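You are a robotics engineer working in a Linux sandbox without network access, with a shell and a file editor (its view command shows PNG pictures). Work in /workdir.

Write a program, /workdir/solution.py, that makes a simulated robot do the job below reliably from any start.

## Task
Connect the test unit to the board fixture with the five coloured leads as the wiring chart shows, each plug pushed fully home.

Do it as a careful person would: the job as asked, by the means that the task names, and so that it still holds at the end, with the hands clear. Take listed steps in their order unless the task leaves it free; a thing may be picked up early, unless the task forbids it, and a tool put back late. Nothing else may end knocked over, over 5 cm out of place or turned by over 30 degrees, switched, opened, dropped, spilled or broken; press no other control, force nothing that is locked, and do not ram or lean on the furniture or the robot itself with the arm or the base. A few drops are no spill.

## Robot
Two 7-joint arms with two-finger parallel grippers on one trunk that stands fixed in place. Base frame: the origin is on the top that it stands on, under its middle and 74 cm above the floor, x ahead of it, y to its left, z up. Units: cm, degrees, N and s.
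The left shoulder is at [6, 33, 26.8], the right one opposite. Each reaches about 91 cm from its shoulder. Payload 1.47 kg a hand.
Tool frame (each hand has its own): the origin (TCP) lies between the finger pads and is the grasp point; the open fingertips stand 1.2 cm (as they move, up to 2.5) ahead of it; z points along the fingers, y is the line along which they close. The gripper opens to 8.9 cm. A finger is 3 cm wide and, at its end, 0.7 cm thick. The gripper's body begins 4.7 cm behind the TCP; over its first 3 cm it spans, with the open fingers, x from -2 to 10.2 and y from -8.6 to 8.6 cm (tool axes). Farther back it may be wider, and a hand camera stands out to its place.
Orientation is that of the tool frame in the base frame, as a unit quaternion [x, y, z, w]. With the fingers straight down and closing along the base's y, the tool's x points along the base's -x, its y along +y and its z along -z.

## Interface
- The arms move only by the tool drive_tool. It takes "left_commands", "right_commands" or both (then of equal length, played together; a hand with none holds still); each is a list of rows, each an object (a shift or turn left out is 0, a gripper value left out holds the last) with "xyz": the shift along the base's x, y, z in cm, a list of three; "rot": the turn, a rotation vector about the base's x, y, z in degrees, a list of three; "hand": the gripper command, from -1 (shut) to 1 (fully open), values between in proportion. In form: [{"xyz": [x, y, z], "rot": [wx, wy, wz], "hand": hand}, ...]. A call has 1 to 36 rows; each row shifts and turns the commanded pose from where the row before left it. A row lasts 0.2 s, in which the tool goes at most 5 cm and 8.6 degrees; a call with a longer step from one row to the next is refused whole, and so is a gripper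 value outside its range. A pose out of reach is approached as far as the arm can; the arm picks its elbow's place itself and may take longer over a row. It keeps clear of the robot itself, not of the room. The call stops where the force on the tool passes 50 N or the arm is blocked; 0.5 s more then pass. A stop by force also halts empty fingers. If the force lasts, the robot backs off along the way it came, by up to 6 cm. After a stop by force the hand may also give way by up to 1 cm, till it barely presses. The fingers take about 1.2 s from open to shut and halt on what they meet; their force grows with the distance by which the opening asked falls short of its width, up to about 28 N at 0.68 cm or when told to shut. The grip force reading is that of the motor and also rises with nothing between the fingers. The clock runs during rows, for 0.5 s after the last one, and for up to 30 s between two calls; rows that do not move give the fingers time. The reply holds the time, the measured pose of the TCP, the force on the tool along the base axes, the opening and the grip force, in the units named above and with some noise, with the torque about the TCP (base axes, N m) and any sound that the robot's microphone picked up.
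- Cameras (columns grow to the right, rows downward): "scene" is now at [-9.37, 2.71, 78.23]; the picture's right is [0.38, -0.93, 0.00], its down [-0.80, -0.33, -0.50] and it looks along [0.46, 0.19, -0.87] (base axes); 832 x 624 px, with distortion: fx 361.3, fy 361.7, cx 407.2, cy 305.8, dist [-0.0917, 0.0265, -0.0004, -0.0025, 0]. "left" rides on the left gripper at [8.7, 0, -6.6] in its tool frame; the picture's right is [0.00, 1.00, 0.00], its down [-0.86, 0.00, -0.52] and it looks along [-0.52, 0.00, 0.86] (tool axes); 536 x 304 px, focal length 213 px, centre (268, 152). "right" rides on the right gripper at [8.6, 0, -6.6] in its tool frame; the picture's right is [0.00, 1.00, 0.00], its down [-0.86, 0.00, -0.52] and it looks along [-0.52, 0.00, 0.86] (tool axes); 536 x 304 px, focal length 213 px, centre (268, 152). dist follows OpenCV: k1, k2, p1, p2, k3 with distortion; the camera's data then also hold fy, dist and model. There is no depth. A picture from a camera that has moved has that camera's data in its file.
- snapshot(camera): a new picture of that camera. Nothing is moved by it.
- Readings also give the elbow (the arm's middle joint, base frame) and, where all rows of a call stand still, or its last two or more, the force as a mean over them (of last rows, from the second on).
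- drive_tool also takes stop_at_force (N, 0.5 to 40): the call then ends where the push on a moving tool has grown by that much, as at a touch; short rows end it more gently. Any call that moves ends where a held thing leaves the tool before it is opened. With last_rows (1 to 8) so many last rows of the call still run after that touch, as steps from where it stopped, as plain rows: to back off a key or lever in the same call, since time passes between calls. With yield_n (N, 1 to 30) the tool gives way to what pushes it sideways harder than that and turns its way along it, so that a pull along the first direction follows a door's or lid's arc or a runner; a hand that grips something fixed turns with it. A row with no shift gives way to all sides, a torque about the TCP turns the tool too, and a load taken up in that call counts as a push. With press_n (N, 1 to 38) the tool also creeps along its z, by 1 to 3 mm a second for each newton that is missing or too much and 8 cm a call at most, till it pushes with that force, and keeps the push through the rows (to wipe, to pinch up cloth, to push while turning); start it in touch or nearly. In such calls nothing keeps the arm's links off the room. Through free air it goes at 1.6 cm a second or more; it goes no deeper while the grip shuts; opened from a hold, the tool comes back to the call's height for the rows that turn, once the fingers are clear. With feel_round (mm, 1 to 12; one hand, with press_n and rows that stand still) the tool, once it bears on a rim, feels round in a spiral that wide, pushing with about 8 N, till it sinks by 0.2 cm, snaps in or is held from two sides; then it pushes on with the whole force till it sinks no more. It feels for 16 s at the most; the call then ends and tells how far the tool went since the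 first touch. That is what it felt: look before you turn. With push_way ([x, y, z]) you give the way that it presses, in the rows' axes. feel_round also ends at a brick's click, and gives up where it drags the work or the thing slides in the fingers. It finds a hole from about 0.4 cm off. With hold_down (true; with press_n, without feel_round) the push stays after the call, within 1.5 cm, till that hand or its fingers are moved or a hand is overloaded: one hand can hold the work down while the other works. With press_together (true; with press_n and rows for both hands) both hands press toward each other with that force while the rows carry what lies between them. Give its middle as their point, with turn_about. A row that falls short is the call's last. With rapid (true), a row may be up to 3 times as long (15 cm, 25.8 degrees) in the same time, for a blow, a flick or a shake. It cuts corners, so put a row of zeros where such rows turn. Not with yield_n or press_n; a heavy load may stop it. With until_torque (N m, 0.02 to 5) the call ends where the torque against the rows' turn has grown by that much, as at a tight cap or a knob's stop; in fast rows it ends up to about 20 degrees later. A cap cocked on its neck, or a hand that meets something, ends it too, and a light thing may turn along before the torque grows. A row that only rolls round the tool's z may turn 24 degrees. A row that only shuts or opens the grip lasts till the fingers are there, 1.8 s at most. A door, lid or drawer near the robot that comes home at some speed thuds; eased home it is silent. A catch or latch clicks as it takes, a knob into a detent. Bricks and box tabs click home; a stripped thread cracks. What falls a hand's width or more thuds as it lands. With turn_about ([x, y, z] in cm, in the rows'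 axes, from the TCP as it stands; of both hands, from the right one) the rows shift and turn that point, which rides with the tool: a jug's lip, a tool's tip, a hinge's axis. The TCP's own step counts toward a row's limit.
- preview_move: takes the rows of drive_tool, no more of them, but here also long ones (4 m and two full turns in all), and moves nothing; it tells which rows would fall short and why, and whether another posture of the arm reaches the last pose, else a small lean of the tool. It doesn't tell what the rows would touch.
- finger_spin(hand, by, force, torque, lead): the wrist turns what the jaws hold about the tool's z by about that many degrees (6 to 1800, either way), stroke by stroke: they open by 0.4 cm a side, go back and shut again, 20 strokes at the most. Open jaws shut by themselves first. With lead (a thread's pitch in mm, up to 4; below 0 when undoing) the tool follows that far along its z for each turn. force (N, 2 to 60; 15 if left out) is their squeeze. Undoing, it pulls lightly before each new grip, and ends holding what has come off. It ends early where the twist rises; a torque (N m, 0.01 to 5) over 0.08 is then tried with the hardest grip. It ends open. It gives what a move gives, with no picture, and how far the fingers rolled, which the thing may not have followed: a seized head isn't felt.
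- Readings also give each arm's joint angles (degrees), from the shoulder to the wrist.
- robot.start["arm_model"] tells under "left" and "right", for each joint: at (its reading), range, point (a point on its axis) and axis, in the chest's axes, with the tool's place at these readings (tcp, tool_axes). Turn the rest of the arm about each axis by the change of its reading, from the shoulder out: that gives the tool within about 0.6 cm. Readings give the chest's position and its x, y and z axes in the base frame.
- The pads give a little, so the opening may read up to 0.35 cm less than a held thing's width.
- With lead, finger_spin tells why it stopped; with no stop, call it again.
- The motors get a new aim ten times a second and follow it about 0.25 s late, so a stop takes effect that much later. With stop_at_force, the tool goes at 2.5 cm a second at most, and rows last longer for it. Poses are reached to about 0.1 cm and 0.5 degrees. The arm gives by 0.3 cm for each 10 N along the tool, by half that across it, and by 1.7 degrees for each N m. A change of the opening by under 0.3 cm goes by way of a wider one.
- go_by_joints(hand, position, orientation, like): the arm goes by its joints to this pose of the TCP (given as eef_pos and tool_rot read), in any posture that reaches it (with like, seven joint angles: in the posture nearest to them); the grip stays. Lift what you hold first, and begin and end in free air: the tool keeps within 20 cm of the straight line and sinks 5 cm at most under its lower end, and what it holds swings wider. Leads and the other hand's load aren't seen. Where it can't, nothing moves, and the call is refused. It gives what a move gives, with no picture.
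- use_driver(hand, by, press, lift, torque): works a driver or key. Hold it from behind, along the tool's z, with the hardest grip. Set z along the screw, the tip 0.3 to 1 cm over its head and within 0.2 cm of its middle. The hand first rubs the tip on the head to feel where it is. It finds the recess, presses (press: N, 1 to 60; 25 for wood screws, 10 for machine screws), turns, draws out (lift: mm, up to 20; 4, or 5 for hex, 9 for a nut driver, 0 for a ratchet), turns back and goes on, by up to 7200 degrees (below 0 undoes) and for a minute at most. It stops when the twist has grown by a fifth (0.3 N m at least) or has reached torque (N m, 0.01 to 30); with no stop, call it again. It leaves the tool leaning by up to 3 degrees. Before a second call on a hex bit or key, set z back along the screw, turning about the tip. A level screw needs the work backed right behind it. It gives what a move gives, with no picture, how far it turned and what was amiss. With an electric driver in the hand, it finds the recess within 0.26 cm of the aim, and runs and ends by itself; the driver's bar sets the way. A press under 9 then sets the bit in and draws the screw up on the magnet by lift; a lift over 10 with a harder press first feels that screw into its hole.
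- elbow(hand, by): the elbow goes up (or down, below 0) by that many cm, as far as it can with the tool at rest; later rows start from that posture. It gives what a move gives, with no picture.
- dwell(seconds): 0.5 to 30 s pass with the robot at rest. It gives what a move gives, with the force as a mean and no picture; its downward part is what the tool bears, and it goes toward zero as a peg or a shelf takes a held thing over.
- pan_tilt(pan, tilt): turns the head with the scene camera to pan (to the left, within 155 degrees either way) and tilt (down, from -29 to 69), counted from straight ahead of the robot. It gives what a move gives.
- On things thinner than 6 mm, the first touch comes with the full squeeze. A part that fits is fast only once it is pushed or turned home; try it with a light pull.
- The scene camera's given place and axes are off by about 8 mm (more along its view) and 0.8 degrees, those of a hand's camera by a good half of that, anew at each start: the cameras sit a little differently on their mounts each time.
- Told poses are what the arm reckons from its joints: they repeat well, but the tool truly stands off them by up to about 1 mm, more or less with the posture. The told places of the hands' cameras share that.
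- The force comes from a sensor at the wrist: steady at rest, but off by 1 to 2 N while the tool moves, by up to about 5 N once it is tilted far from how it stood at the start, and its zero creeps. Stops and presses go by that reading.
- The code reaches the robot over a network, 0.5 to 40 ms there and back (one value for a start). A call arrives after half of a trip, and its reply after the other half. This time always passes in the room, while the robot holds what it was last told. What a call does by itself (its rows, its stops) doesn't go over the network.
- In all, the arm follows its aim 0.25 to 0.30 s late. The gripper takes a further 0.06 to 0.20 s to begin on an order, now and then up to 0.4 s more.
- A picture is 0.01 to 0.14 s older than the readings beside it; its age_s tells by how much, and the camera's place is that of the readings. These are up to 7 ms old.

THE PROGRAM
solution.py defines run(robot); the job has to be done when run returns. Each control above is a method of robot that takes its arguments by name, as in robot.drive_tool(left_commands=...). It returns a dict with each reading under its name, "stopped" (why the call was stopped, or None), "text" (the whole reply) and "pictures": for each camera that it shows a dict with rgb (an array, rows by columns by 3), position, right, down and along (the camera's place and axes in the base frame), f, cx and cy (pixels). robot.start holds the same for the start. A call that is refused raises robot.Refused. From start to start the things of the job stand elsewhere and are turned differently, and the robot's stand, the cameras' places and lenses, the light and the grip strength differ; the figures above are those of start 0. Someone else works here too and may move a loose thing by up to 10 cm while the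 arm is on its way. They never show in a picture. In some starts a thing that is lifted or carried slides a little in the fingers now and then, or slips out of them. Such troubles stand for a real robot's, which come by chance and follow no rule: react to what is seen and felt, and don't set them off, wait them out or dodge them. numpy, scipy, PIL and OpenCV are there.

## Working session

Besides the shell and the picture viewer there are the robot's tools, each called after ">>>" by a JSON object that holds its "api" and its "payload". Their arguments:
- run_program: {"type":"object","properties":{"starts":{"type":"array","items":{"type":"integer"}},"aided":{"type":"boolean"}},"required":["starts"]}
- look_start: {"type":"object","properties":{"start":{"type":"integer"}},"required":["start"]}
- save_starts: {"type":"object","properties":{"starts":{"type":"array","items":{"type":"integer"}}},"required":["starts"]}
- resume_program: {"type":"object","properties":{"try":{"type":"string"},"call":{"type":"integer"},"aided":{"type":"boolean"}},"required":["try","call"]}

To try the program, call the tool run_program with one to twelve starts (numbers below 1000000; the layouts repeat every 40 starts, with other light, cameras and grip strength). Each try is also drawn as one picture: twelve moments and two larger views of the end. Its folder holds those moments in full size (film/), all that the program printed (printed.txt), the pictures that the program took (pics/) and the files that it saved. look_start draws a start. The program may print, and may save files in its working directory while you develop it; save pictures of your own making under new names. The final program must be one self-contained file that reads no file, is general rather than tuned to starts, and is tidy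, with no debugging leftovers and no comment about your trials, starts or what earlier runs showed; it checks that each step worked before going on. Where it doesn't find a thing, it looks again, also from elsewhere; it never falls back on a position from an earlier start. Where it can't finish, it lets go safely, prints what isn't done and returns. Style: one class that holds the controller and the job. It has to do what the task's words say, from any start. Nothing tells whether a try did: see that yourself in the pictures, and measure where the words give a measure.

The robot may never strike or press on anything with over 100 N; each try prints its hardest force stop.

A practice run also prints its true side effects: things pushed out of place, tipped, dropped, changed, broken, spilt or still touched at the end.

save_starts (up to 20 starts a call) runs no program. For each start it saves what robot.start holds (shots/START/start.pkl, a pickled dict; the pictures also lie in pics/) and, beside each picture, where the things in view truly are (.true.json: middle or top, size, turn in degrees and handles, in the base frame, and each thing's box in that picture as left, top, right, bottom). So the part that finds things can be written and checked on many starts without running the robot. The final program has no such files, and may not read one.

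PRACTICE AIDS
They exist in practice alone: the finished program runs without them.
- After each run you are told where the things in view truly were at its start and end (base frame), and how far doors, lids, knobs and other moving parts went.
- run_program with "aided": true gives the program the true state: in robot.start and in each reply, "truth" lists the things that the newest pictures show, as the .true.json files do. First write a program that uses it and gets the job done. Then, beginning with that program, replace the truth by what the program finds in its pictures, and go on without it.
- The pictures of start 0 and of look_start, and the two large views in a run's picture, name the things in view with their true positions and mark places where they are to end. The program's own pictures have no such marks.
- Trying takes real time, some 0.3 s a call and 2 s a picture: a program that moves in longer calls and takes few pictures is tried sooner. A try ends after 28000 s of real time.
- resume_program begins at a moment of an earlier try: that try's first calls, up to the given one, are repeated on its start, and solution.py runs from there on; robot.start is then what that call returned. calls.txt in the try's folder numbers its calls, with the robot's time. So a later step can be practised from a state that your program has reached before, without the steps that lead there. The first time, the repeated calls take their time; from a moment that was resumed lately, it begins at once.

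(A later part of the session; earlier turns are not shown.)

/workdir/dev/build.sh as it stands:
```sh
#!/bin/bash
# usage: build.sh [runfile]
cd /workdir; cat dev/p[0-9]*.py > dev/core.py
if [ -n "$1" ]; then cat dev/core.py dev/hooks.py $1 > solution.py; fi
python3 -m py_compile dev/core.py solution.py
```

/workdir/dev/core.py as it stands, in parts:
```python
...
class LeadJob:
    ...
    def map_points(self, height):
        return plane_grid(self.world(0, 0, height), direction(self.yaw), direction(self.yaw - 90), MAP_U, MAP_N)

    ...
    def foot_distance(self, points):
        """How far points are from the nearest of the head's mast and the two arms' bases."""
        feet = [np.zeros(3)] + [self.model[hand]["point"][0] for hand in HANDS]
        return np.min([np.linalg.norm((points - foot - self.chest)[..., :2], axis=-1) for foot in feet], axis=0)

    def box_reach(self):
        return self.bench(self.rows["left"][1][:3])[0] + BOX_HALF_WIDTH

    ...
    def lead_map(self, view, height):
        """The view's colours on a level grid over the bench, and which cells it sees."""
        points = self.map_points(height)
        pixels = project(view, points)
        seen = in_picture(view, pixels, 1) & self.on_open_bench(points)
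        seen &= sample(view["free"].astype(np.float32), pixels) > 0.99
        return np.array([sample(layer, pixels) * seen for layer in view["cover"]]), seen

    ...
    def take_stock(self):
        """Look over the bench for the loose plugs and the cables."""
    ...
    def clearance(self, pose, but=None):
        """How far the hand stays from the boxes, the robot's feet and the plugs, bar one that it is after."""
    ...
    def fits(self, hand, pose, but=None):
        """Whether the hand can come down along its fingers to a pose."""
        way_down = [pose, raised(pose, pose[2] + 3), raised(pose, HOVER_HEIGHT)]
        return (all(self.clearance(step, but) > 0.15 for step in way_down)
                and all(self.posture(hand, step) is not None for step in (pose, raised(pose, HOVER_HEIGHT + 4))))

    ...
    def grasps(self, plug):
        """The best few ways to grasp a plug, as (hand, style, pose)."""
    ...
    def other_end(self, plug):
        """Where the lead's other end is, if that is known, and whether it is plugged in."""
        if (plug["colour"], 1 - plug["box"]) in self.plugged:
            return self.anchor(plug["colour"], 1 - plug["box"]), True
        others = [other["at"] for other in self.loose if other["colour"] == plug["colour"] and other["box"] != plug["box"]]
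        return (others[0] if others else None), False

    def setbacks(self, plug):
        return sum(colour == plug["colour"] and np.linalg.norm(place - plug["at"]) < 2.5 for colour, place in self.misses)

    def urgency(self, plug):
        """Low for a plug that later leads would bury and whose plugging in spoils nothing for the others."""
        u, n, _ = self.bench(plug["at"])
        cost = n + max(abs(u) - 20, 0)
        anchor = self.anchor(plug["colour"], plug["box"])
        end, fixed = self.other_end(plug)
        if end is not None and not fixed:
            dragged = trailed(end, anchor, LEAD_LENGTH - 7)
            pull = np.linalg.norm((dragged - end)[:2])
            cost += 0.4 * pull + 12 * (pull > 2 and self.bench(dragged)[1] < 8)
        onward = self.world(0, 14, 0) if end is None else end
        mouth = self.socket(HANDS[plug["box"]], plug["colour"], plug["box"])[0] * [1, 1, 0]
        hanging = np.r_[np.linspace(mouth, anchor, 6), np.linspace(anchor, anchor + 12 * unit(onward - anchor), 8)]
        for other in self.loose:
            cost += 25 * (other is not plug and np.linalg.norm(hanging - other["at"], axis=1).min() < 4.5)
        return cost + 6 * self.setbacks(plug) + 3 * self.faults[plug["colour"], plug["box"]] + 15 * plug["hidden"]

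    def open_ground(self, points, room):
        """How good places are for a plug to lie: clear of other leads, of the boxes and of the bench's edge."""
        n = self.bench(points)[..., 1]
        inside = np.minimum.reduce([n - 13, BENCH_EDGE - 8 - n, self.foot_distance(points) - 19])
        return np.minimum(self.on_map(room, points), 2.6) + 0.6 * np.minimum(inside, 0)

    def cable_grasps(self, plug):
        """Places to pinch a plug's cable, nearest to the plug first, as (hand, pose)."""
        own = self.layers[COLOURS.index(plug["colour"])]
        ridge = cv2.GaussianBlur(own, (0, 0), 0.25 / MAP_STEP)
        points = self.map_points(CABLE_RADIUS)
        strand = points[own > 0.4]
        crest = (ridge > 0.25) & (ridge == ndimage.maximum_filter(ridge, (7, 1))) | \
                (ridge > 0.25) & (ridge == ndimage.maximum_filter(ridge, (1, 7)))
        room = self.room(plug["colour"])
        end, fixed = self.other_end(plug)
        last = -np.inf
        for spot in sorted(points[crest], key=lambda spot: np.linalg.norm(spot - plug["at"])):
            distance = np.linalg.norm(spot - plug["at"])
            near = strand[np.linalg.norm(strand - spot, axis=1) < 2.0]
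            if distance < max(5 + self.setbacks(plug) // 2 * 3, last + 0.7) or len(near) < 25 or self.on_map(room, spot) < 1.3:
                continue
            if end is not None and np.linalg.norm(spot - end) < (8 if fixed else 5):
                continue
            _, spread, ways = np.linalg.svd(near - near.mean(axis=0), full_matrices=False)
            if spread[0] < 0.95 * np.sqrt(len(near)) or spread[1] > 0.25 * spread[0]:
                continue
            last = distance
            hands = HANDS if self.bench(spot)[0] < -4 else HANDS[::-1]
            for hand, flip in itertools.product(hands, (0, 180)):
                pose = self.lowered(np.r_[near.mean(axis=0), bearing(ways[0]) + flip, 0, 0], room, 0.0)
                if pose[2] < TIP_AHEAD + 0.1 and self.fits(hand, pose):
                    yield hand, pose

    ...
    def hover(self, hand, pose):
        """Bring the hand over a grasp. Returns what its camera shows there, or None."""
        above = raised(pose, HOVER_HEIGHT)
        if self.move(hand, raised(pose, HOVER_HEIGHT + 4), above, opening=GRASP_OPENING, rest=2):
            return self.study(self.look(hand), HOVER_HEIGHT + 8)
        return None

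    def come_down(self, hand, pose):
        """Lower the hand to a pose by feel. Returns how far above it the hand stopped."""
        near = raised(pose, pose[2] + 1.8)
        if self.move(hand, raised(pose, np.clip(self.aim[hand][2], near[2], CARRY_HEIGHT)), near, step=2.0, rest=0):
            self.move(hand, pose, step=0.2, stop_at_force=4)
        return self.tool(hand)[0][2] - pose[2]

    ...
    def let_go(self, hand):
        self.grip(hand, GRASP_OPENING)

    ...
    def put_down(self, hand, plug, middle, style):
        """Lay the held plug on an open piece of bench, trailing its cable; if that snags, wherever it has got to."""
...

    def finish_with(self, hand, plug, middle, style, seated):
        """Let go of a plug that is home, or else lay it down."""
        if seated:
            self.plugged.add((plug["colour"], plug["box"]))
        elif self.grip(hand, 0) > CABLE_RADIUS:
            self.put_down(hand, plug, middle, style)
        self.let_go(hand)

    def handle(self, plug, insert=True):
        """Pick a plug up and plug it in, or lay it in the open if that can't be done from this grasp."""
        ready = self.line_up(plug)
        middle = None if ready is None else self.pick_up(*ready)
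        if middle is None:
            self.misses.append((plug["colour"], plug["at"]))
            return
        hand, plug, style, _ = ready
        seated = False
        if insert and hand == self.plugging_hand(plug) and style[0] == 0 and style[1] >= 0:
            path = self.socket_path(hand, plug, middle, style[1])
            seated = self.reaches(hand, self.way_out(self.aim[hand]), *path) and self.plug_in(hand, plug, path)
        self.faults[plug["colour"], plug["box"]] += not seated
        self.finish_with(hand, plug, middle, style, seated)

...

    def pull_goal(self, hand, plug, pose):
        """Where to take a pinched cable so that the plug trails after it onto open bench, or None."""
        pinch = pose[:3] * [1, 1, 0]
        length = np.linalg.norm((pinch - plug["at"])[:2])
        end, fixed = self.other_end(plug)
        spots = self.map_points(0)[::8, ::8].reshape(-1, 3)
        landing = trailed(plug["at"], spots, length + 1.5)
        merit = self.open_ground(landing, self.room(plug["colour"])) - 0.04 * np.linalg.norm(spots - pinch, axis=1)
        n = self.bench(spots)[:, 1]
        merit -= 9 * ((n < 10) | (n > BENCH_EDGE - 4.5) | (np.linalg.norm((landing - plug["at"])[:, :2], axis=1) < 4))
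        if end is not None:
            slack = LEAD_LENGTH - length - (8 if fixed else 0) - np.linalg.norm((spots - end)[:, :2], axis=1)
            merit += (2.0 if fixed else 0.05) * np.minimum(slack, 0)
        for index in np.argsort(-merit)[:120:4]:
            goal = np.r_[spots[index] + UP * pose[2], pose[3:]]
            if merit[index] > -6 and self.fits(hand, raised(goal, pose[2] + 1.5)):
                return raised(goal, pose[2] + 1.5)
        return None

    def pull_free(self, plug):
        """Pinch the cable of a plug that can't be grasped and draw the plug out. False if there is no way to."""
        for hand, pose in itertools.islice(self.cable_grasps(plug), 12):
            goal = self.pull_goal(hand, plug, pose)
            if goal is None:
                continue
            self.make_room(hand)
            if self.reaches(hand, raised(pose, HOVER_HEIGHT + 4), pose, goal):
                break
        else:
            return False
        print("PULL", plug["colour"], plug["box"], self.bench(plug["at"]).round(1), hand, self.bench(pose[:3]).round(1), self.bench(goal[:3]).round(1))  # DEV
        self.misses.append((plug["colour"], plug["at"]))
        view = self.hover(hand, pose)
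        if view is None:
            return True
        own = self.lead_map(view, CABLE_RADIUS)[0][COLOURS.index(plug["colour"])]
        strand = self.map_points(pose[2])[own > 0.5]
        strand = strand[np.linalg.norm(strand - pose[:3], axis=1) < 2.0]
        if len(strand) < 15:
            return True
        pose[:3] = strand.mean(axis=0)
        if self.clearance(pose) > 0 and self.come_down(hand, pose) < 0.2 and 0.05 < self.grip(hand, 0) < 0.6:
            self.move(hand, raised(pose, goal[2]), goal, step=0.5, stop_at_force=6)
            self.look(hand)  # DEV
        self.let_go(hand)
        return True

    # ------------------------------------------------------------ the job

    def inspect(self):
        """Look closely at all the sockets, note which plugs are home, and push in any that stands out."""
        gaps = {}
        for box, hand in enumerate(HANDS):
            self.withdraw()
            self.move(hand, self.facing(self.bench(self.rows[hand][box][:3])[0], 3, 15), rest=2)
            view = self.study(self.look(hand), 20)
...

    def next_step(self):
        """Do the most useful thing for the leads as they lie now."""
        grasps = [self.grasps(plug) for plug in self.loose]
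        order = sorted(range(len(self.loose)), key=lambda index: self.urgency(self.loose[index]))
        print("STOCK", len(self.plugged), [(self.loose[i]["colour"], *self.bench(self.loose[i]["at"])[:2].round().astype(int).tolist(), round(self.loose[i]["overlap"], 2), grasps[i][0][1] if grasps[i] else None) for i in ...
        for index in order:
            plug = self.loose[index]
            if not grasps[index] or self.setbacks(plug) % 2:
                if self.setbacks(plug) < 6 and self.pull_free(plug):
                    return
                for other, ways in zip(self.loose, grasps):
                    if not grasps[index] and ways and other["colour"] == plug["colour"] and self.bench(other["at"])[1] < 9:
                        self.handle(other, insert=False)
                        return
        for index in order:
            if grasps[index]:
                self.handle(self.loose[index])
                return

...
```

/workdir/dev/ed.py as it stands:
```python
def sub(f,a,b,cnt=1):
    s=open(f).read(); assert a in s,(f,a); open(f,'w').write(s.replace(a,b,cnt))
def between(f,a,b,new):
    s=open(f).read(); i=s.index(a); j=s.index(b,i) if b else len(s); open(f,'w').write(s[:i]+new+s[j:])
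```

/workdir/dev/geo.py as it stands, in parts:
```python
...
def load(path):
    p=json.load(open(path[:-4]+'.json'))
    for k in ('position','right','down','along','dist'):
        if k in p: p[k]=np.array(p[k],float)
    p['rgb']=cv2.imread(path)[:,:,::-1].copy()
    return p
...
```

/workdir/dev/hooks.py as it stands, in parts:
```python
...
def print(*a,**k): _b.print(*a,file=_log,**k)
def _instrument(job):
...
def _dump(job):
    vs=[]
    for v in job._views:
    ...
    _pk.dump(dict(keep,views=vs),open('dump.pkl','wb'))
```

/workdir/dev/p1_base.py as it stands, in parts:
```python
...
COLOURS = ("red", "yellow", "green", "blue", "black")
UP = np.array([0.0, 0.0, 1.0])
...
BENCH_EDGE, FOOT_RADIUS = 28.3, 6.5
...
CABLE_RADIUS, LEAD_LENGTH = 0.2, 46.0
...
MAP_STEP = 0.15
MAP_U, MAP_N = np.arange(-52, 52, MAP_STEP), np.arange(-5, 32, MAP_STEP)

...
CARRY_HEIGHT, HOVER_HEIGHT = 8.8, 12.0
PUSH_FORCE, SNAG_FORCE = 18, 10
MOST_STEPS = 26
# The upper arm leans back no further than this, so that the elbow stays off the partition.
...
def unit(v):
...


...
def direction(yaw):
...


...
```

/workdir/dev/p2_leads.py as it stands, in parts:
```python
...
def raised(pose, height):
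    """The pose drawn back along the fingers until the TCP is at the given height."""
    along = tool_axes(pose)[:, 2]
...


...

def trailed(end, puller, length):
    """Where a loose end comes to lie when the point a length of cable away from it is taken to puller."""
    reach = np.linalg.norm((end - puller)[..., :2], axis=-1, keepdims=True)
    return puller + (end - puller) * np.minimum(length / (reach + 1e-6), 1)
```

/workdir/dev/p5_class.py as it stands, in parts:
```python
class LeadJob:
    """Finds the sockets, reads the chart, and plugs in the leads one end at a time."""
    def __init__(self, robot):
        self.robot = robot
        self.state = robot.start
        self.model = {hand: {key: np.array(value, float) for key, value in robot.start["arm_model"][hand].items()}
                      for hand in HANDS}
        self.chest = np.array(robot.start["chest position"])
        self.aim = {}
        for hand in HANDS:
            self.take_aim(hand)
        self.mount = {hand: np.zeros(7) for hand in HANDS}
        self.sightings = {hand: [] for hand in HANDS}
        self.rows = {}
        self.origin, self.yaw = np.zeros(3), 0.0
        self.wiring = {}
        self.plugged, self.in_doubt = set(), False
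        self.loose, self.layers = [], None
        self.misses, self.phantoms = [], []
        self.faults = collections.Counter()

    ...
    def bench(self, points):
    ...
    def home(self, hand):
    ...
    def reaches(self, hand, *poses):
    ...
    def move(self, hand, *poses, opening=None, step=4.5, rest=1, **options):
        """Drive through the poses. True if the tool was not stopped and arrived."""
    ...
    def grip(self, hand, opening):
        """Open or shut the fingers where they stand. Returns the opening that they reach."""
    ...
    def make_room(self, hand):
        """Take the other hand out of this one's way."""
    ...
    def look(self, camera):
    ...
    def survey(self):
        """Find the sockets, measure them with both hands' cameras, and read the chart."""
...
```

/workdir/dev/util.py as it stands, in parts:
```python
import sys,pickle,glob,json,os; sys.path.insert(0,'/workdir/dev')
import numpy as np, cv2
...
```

View /workdir/view/a.png

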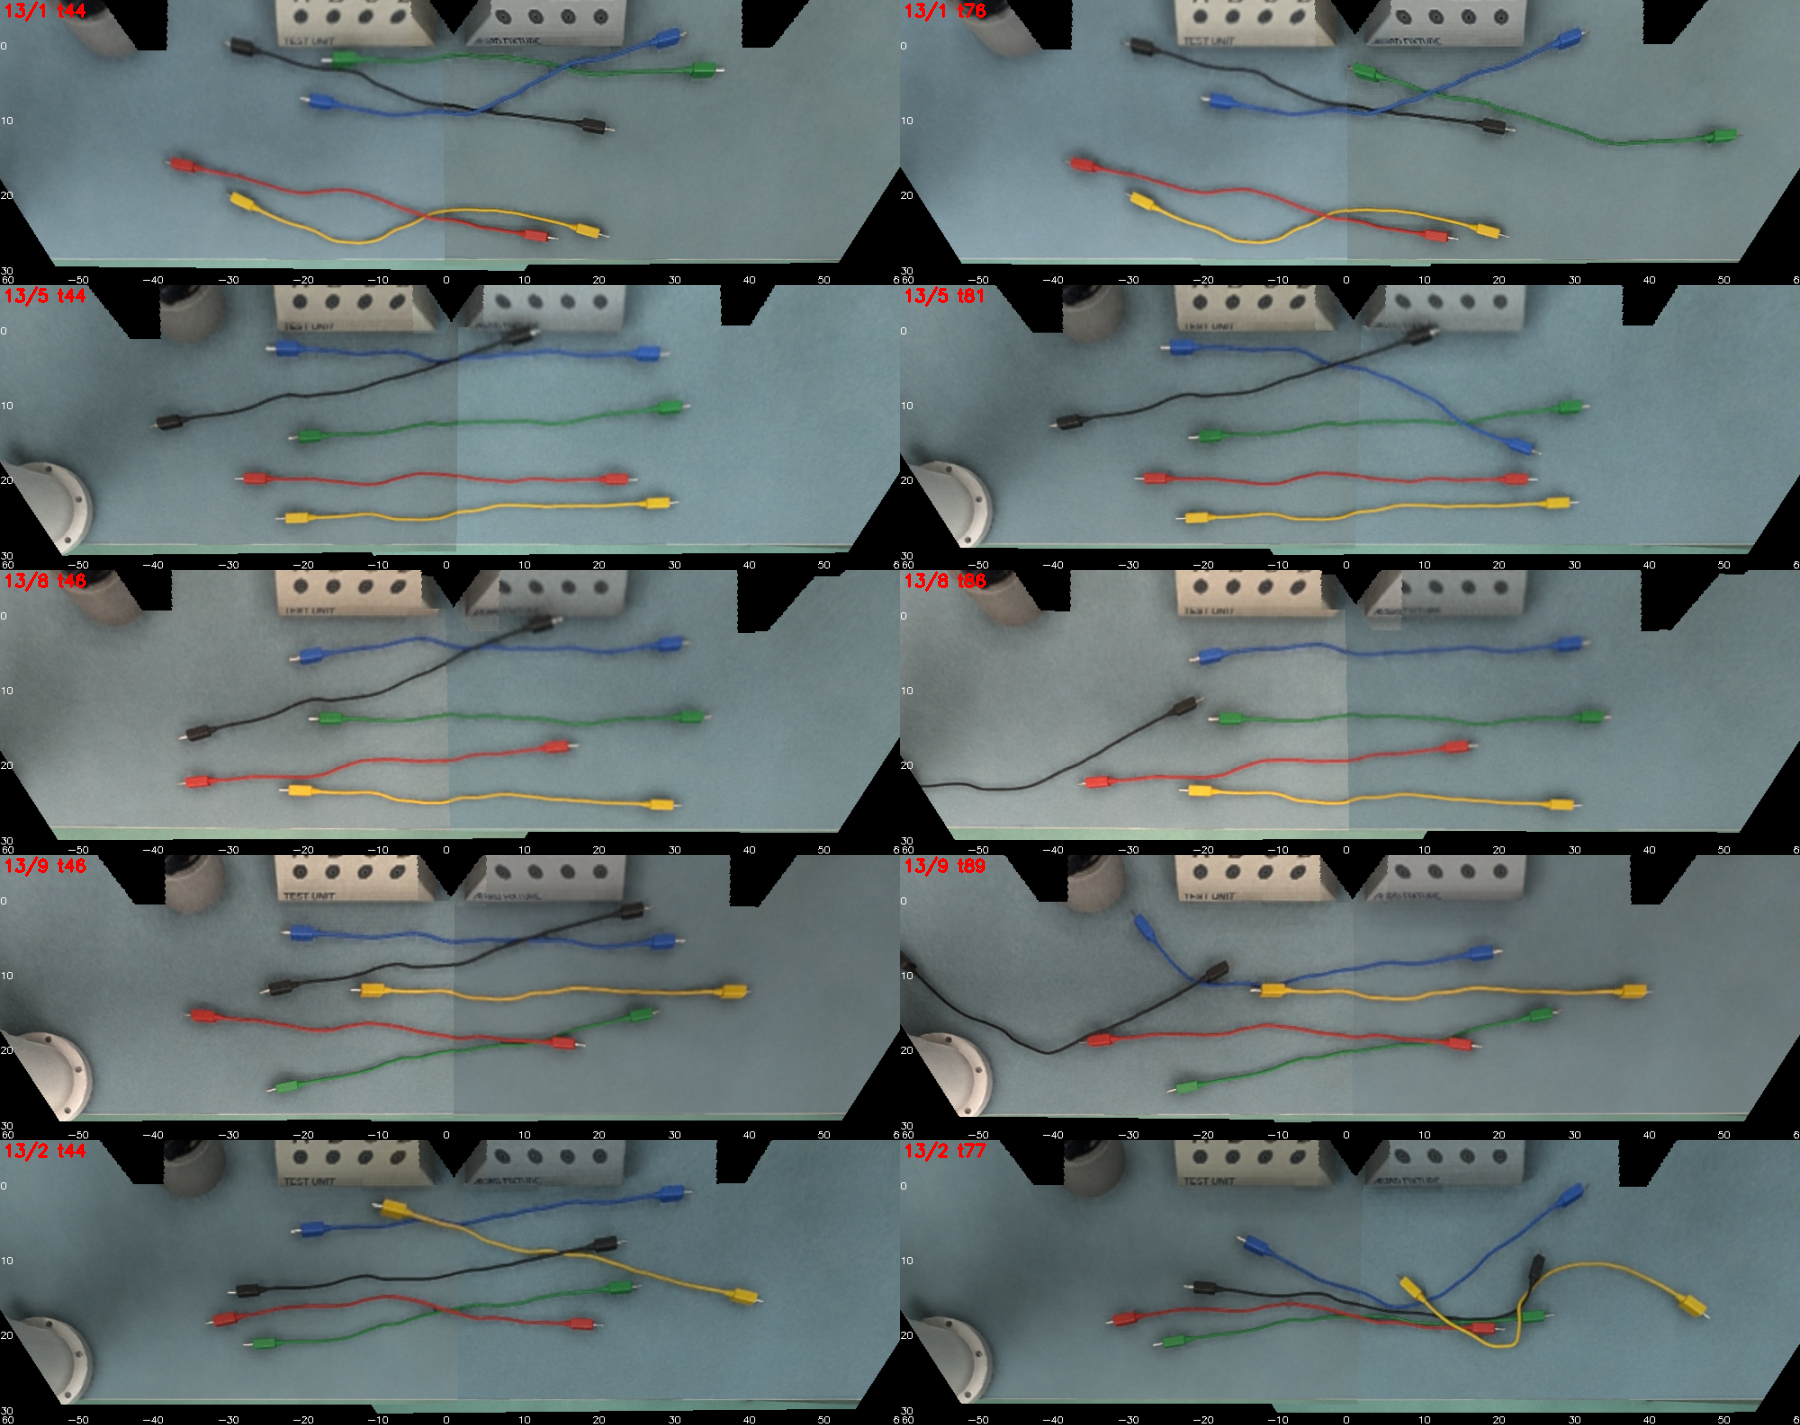

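```bash
cd /workdir/dev && cp -r /workdir/dev /tmp/dev_013 && cat > /tmp/e1.py <<'EOF'
import sys; sys.path.insert(0,'/workdir/dev')
from ed import *
sub('p1_base.py','np.arange(-52, 52, MAP_STEP)','np.arange(-62, 62, MAP_STEP)')
sub('p1_base.py','MOST_STEPS = 26','MOST_STEPS, MOST_PULLS = 36, 4')
sub('p5_class.py','self.misses, self.phantoms = [], []','self.misses, self.pulls, self.phantoms = [], [], []')
sub('p2_leads.py','def trailed(','''def noted(notes, plug):
    """How many of the notes (colour, place) are about this plug where it lies now."""
    return sum(colour == plug["colour"] and np.linalg.norm(place - plug["at"]) < 2.5 for colour, place in notes)


def trailed(''')
between('p7_plan.py','    def setbacks(','    def urgency(','''    def setbacks(self, plug):
        return noted(self.misses + self.pulls, plug)

''')
sub('p7_plan.py','''        n = self.bench(points)[..., 1]
        inside = np.minimum.reduce([n - 13, BENCH_EDGE - 8 - n, self.foot_distance(points) - 19])''','''        u, n, _ = np.moveaxis(self.bench(points), -1, 0)
        inside = np.minimum.reduce([n - 13, BENCH_EDGE - 8 - n, 34 - np.abs(u), self.foot_distance(points) - 19])''')
sub('p7_plan.py','max(5 + self.setbacks(plug) // 2 * 3, last + 0.7)','max(5 + 2 * max(noted(self.pulls, plug) - 1, 0), last + 0.7)')
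between('p8_act.py','    def pull_goal(','    # ------------------------------------------------------------ the job','''    def pull_goal(self, hand, plug, pose):
        """Where to take a pinched cable so that the plug follows it toward open bench, or None.

        The cable is stiff: drawn along its length it pushes its other half ahead of it, so it is mostly
        taken sideways, as if the lead swung about its other end.
        """
        length = np.linalg.norm((pose[:3] - plug["at"])[:2])
        along = unit((pose[:3] - plug["at"]) * [1, 1, 0])
        across = np.cross(UP, along)
        follows = np.clip(1.3 - length / 20, 0.15, 0.9)
        room = self.room(plug["colour"])
        end, fixed = self.other_end(plug)
        n = self.bench(pose[:3])[1]
        options = []
        for back, aside in itertools.product((0, 2.5, 5, 8), (0, 3, -3, 6, -6, 9, -9)):
            swing = np.clip(-np.degrees(aside / max(LEAD_LENGTH - length, 1)), -20, 20)
            goal = pose + np.r_[back * along + aside * across + 1.5 * UP, swing, 0, 0]
            landing = plug["at"] + back * along + follows * aside * across
            slack = np.inf if not fixed else LEAD_LENGTH - 8 - length - np.linalg.norm((goal[:3] - end)[:2])
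            if back + abs(aside) > 4 and min(n, 8) <= self.bench(goal[:3])[1] <= max(n, 19):
                merit = np.mean([self.open_ground(landing + step * along, room) for step in (-1.5, 0, 1.5)])
                options.append((merit - 0.15 * back - 0.02 * abs(aside) + min(slack, 0), goal))
        ranked = sorted(options, key=lambda option: -option[0])[:8]
        return next((goal for _, goal in ranked if self.fits(hand, goal)), None)

    def pull_free(self, plug):
        """Pinch the cable of a plug that can't be grasped and draw the plug out. False if there is no way to."""
        if noted(self.pulls, plug) >= MOST_PULLS:
            return False
        for hand, pose in itertools.islice(self.cable_grasps(plug), 12):
            goal = self.pull_goal(hand, plug, pose)
            if goal is None:
                continue
            self.make_room(hand)
            if self.reaches(hand, raised(pose, HOVER_HEIGHT + 4), pose, goal):
                break
        else:
            return False
        print("PULL", plug["colour"], plug["box"], self.bench(plug["at"]).round(1), hand, self.bench(pose[:3]).round(1), self.bench(goal[:3]).round(1))  # DEV
        self.pulls.append((plug["colour"], plug["at"]))
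        if self.pinch_cable(hand, plug["colour"], pose):
            height = pose[2] + np.clip(0.55 * np.linalg.norm((pose[:3] - plug["at"])[:2]), 3, 9)
            if self.move(hand, raised(self.aim[hand], height), raised(goal, height), step=0.5, rest=0, stop_at_force=8):
                self.look(hand)  # DEV
                self.move(hand, goal, step=0.5, stop_at_force=8)
        self.let_go(hand)
        return True

    def pinch_cable(self, hand, colour, pose):
        """Look at a cable from above a pose, come down on it and shut the fingers. True if they hold a cable."""
        view = self.hover(hand, pose)
        if view is None:
            return False
        own = self.lead_map(view, CABLE_RADIUS)[0][COLOURS.index(colour)]
        strand = self.map_points(pose[2])[own > 0.5]
        strand = strand[np.linalg.norm(strand - pose[:3], axis=1) < 2.0]
        if len(strand) < 15:
            return False
        pose = np.r_[strand.mean(axis=0), pose[3:]]
        return self.clearance(pose) > 0 and self.come_down(hand, pose) < 0.2 and 0.05 < self.grip(hand, 0) < 0.6

''')
between('p8_act.py','    def next_step(',None,'''    def move_other_end(self, plug, beyond):
        """Lay a lead's other plug in the open, unless it lies beyond this distance from the boxes. True if tried."""
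        for other in self.loose:
            if (other is not plug and other["colour"] == plug["colour"] and other["graspable"]
                    and self.bench(other["at"])[1] < beyond and self.setbacks(other) < 2):
                self.handle(other, insert=False)
                return True
        return False

    def next_step(self):
        """Do the most useful thing for the leads as they lie now. False if there is nothing to be done."""
        self.loose.sort(key=self.urgency)
        ready, stuck = [], []
        for plug in self.loose:
            plug["graspable"] = bool(self.grasps(plug))
            (ready if plug["graspable"] and noted(self.misses, plug) <= noted(self.pulls, plug) else stuck).append(plug)
        print("STOCK", len(self.plugged), [(p["colour"], *self.bench(p["at"])[:2].round().astype(int).tolist(), round(p["overlap"], 2), p["graspable"]) for p in self.loose])  # DEV
        for plug in stuck:
            u, n, _ = self.bench(plug["at"])
            cornered = n < 9 and abs(u) < self.box_reach() + 3
            if cornered and (self.pull_free(plug) or not plug["graspable"] and self.move_other_end(plug, 9)):
                return True
        if not ready and any(self.pull_free(plug) for plug in stuck):
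            return True
        for plug in ready + stuck:
            if plug["graspable"] and self.setbacks(plug) < 3 * MOST_PULLS:
                self.handle(plug)
                return True
        return any(self.move_other_end(plug, BENCH_EDGE) for plug in stuck)

    def connect(self):
        """Plug in end after end, until a close look shows all of them home."""
        idle = 0
        for _ in range(MOST_STEPS):
            if self.in_doubt or len(self.plugged) == 2 * len(COLOURS):
                self.inspect()
            if len(self.plugged) < 2 * len(COLOURS):
                self.take_stock()
                idle = 0 if self.next_step() else idle + 1
            elif not self.in_doubt:
                return
            if idle == 3:
                return
''')
between('p8_act.py','    def finish_with(','    def handle(','''    def finish_with(self, hand, plug, middle, style, seated):
        """Let go of a plug that is home and rise clear of the box; lay any other plug down."""
        if not seated and self.grip(hand, 0) > CABLE_RADIUS:
            self.put_down(hand, plug, middle, style)
        self.let_go(hand)
        if seated:
            self.plugged.add((plug["colour"], plug["box"]))
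            back = self.aim[hand] + np.r_[0.8 * direction(self.yaw - 90) + 0.5 * UP, 0, 0, 0]
            self.move(hand, back, back + np.r_[4 * UP, 0, 0, 0], step=1.0, rest=0)

''')
EOF
python3 /tmp/e1.py && ./build.sh dev/run_dev.py && grep -n "misses\|setbacks" core.py
```

```text
581:        self.misses, self.pulls, self.phantoms = [], [], []
1025:    def setbacks(self, plug):
1026:        return noted(self.misses + self.pulls, plug)
1043:        return cost + 6 * self.setbacks(plug) + 3 * self.faults[plug["colour"], plug["box"]] + 15 * plug["hidden"]
1130:            if seen is None or seen["hidden"] > 0.12 + 0.15 * self.setbacks(plug):
1150:        if not self.holds(hand) or caught > 0.3 + 0.06 * self.setbacks(plug):
1270:            self.misses.append((plug["colour"], plug["at"]))
1373:                    and self.bench(other["at"])[1] < beyond and self.setbacks(other) < 2):
1384:            (ready if plug["graspable"] and noted(self.misses, plug) <= noted(self.pulls, plug) else stuck).append(plug)
1394:            if plug["graspable"] and self.setbacks(plug) < 3 * MOST_PULLS:
```

```bash
cd /workdir/dev && python3 - <<'EOF'
import json,numpy as np
th=json.load(open('/workdir/shots/1/pics/000_scene.true.json'))['things']
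for t in th: print({k:v for k,v in t.items() if k!='box'})
EOF
cat > run_pull.py <<'EOF'
def run(robot):
    job=LeadJob(robot); _instrument(job)
    try:
        job.survey()
        for i in range(7):
            job.take_stock()
            st=[p for p in job.loose if not job.grasps(p)]
            print('stuck',[(p['colour'],job.bench(p['at']).round(1)[:2].tolist()) for p in st],len(job.loose))
            if not [p for p in st if job.bench(p['at'])[1]<9 and abs(job.bench(p['at'])[0])<job.box_reach()+3] or i==6: break
            job.next_step()
        print('END',len(job.plugged),job.state['t'])
    except Exception:
        print(_tb.format_exc())
    finally:
        _dump(job)
EOF
./build.sh dev/run_pull.py
```

```text
{'name': 'yellow test lead', 'centre': [47.6, 9.2, 0.3], 'corners': [[31.8, -4.2, 0.7], [31.8, -4.2, 0.7], [62.8, 23.7, 0.7], [62.8, 23.7, 0.7]], 'top_z': 0.7}
{'name': 'yellow plug', 'centre': [29.4, -5.0, 0.7], 'size': [1.3, 1.3, 5.4], 'yaw': 71.0, 'tilt': 90, 'foot_top_z': [0.0, 1.3]}
{'name': 'yellow plug', 'centre': [65.0, 24.9, 0.7], 'size': [1.3, 1.3, 5.4], 'yaw': 61.0, 'tilt': 90, 'foot_top_z': [0.0, 1.3]}
{'name': 'red test lead', 'centre': [40.6, 6.3, 0.4], 'corners': [[22.6, -5.8, 0.7], [58.6, 18.2, 0.7], [58.6, 18.2, 0.7], [22.6, -5.8, 0.7]], 'top_z': 0.7}
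{'name': 'red plug', 'centre': [20.6, -7.2, 0.7], 'size': [1.3, 1.3, 5.4], 'yaw': -10.0, 'tilt': 90, 'foot_top_z': [0.0, 1.3]}
{'name': 'red plug', 'centre': [60.6, 19.7, 0.7], 'size': [1.3, 1.3, 5.4], 'yaw': 77.0, 'tilt': 90, 'foot_top_z': [0.0, 1.3]}
{'name': 'green test lead', 'centre': [42.8, 34.4, 0.3], 'corners': [[27.3, 19.3, 0.7], [58.9, 48.9, 0.7], [58.9, 48.9, 0.7], [27.3, 19.3, 0.7]], 'top_z': 0.7}
{'name': 'green plug', 'centre': [25.6, 17.5, 0.7], 'size': [1.3, 1.3, 5.4], 'yaw': 14.0, 'tilt': 90, 'foot_top_z': [0.0, 1.3]}
{'name': 'green plug', 'centre': [60.6, 50.7, 0.7], 'size': [1.3, 1.3, 5.4], 'yaw': -16.0, 'tilt': 90, 'foot_top_z': [0.0, 1.3]}
{'name': 'black test lead', 'centre': [35.7, 21.8, 0.3], 'corners': [[17.1, 10.6, 0.7], [53.7, 33.8, 0.7], [53.7, 33.8, 0.7], [17.1, 10.6, 0.7]], 'top_z': 0.7}
{'name': 'black plug', 'centre': [15.0, 9.2, 0.7], 'size': [1.3, 1.3, 5.4], 'yaw': -9.0, 'tilt': 90, 'foot_top_z': [0.0, 1.3]}
{'name': 'black plug', 'centre': [55.7, 35.2, 0.7], 'size': [1.3, 1.3, 5.4], 'yaw': 55.0, 'tilt': 90, 'foot_top_z': [0.0, 1.3]}
{'name': 'blue test lead', 'centre': [42.9, 29.3, 0.5], 'corners': [[29.5, 13.0, 0.7], [29.5, 13.0, 0.7], [53.1, 48.2, 0.7], [53.1, 48.2, 0.7]], 'top_z': 0.7}
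{'name': 'blue plug', 'centre': [27.4, 11.5, 0.7], 'size': [1.3, 1.3, 5.4], 'yaw': -85.0, 'tilt': 90, 'foot_top_z': [0.0, 1.3]}
{'name': 'blue plug', 'centre': [54.4, 50.3, 0.7], 'size': [1.3, 1.3, 5.4], 'yaw': 50.0, 'tilt': 90, 'foot_top_z': [0.0, 1.3]}
{'name': 'wiring chart', 'centre': [50.4, 79.0, 13.3], 'size': [42.0, 19.3, 26.5], 'yaw': 32.0, 'tilt': 0, 'foot_top_z': [0.0, 26.5]}
```

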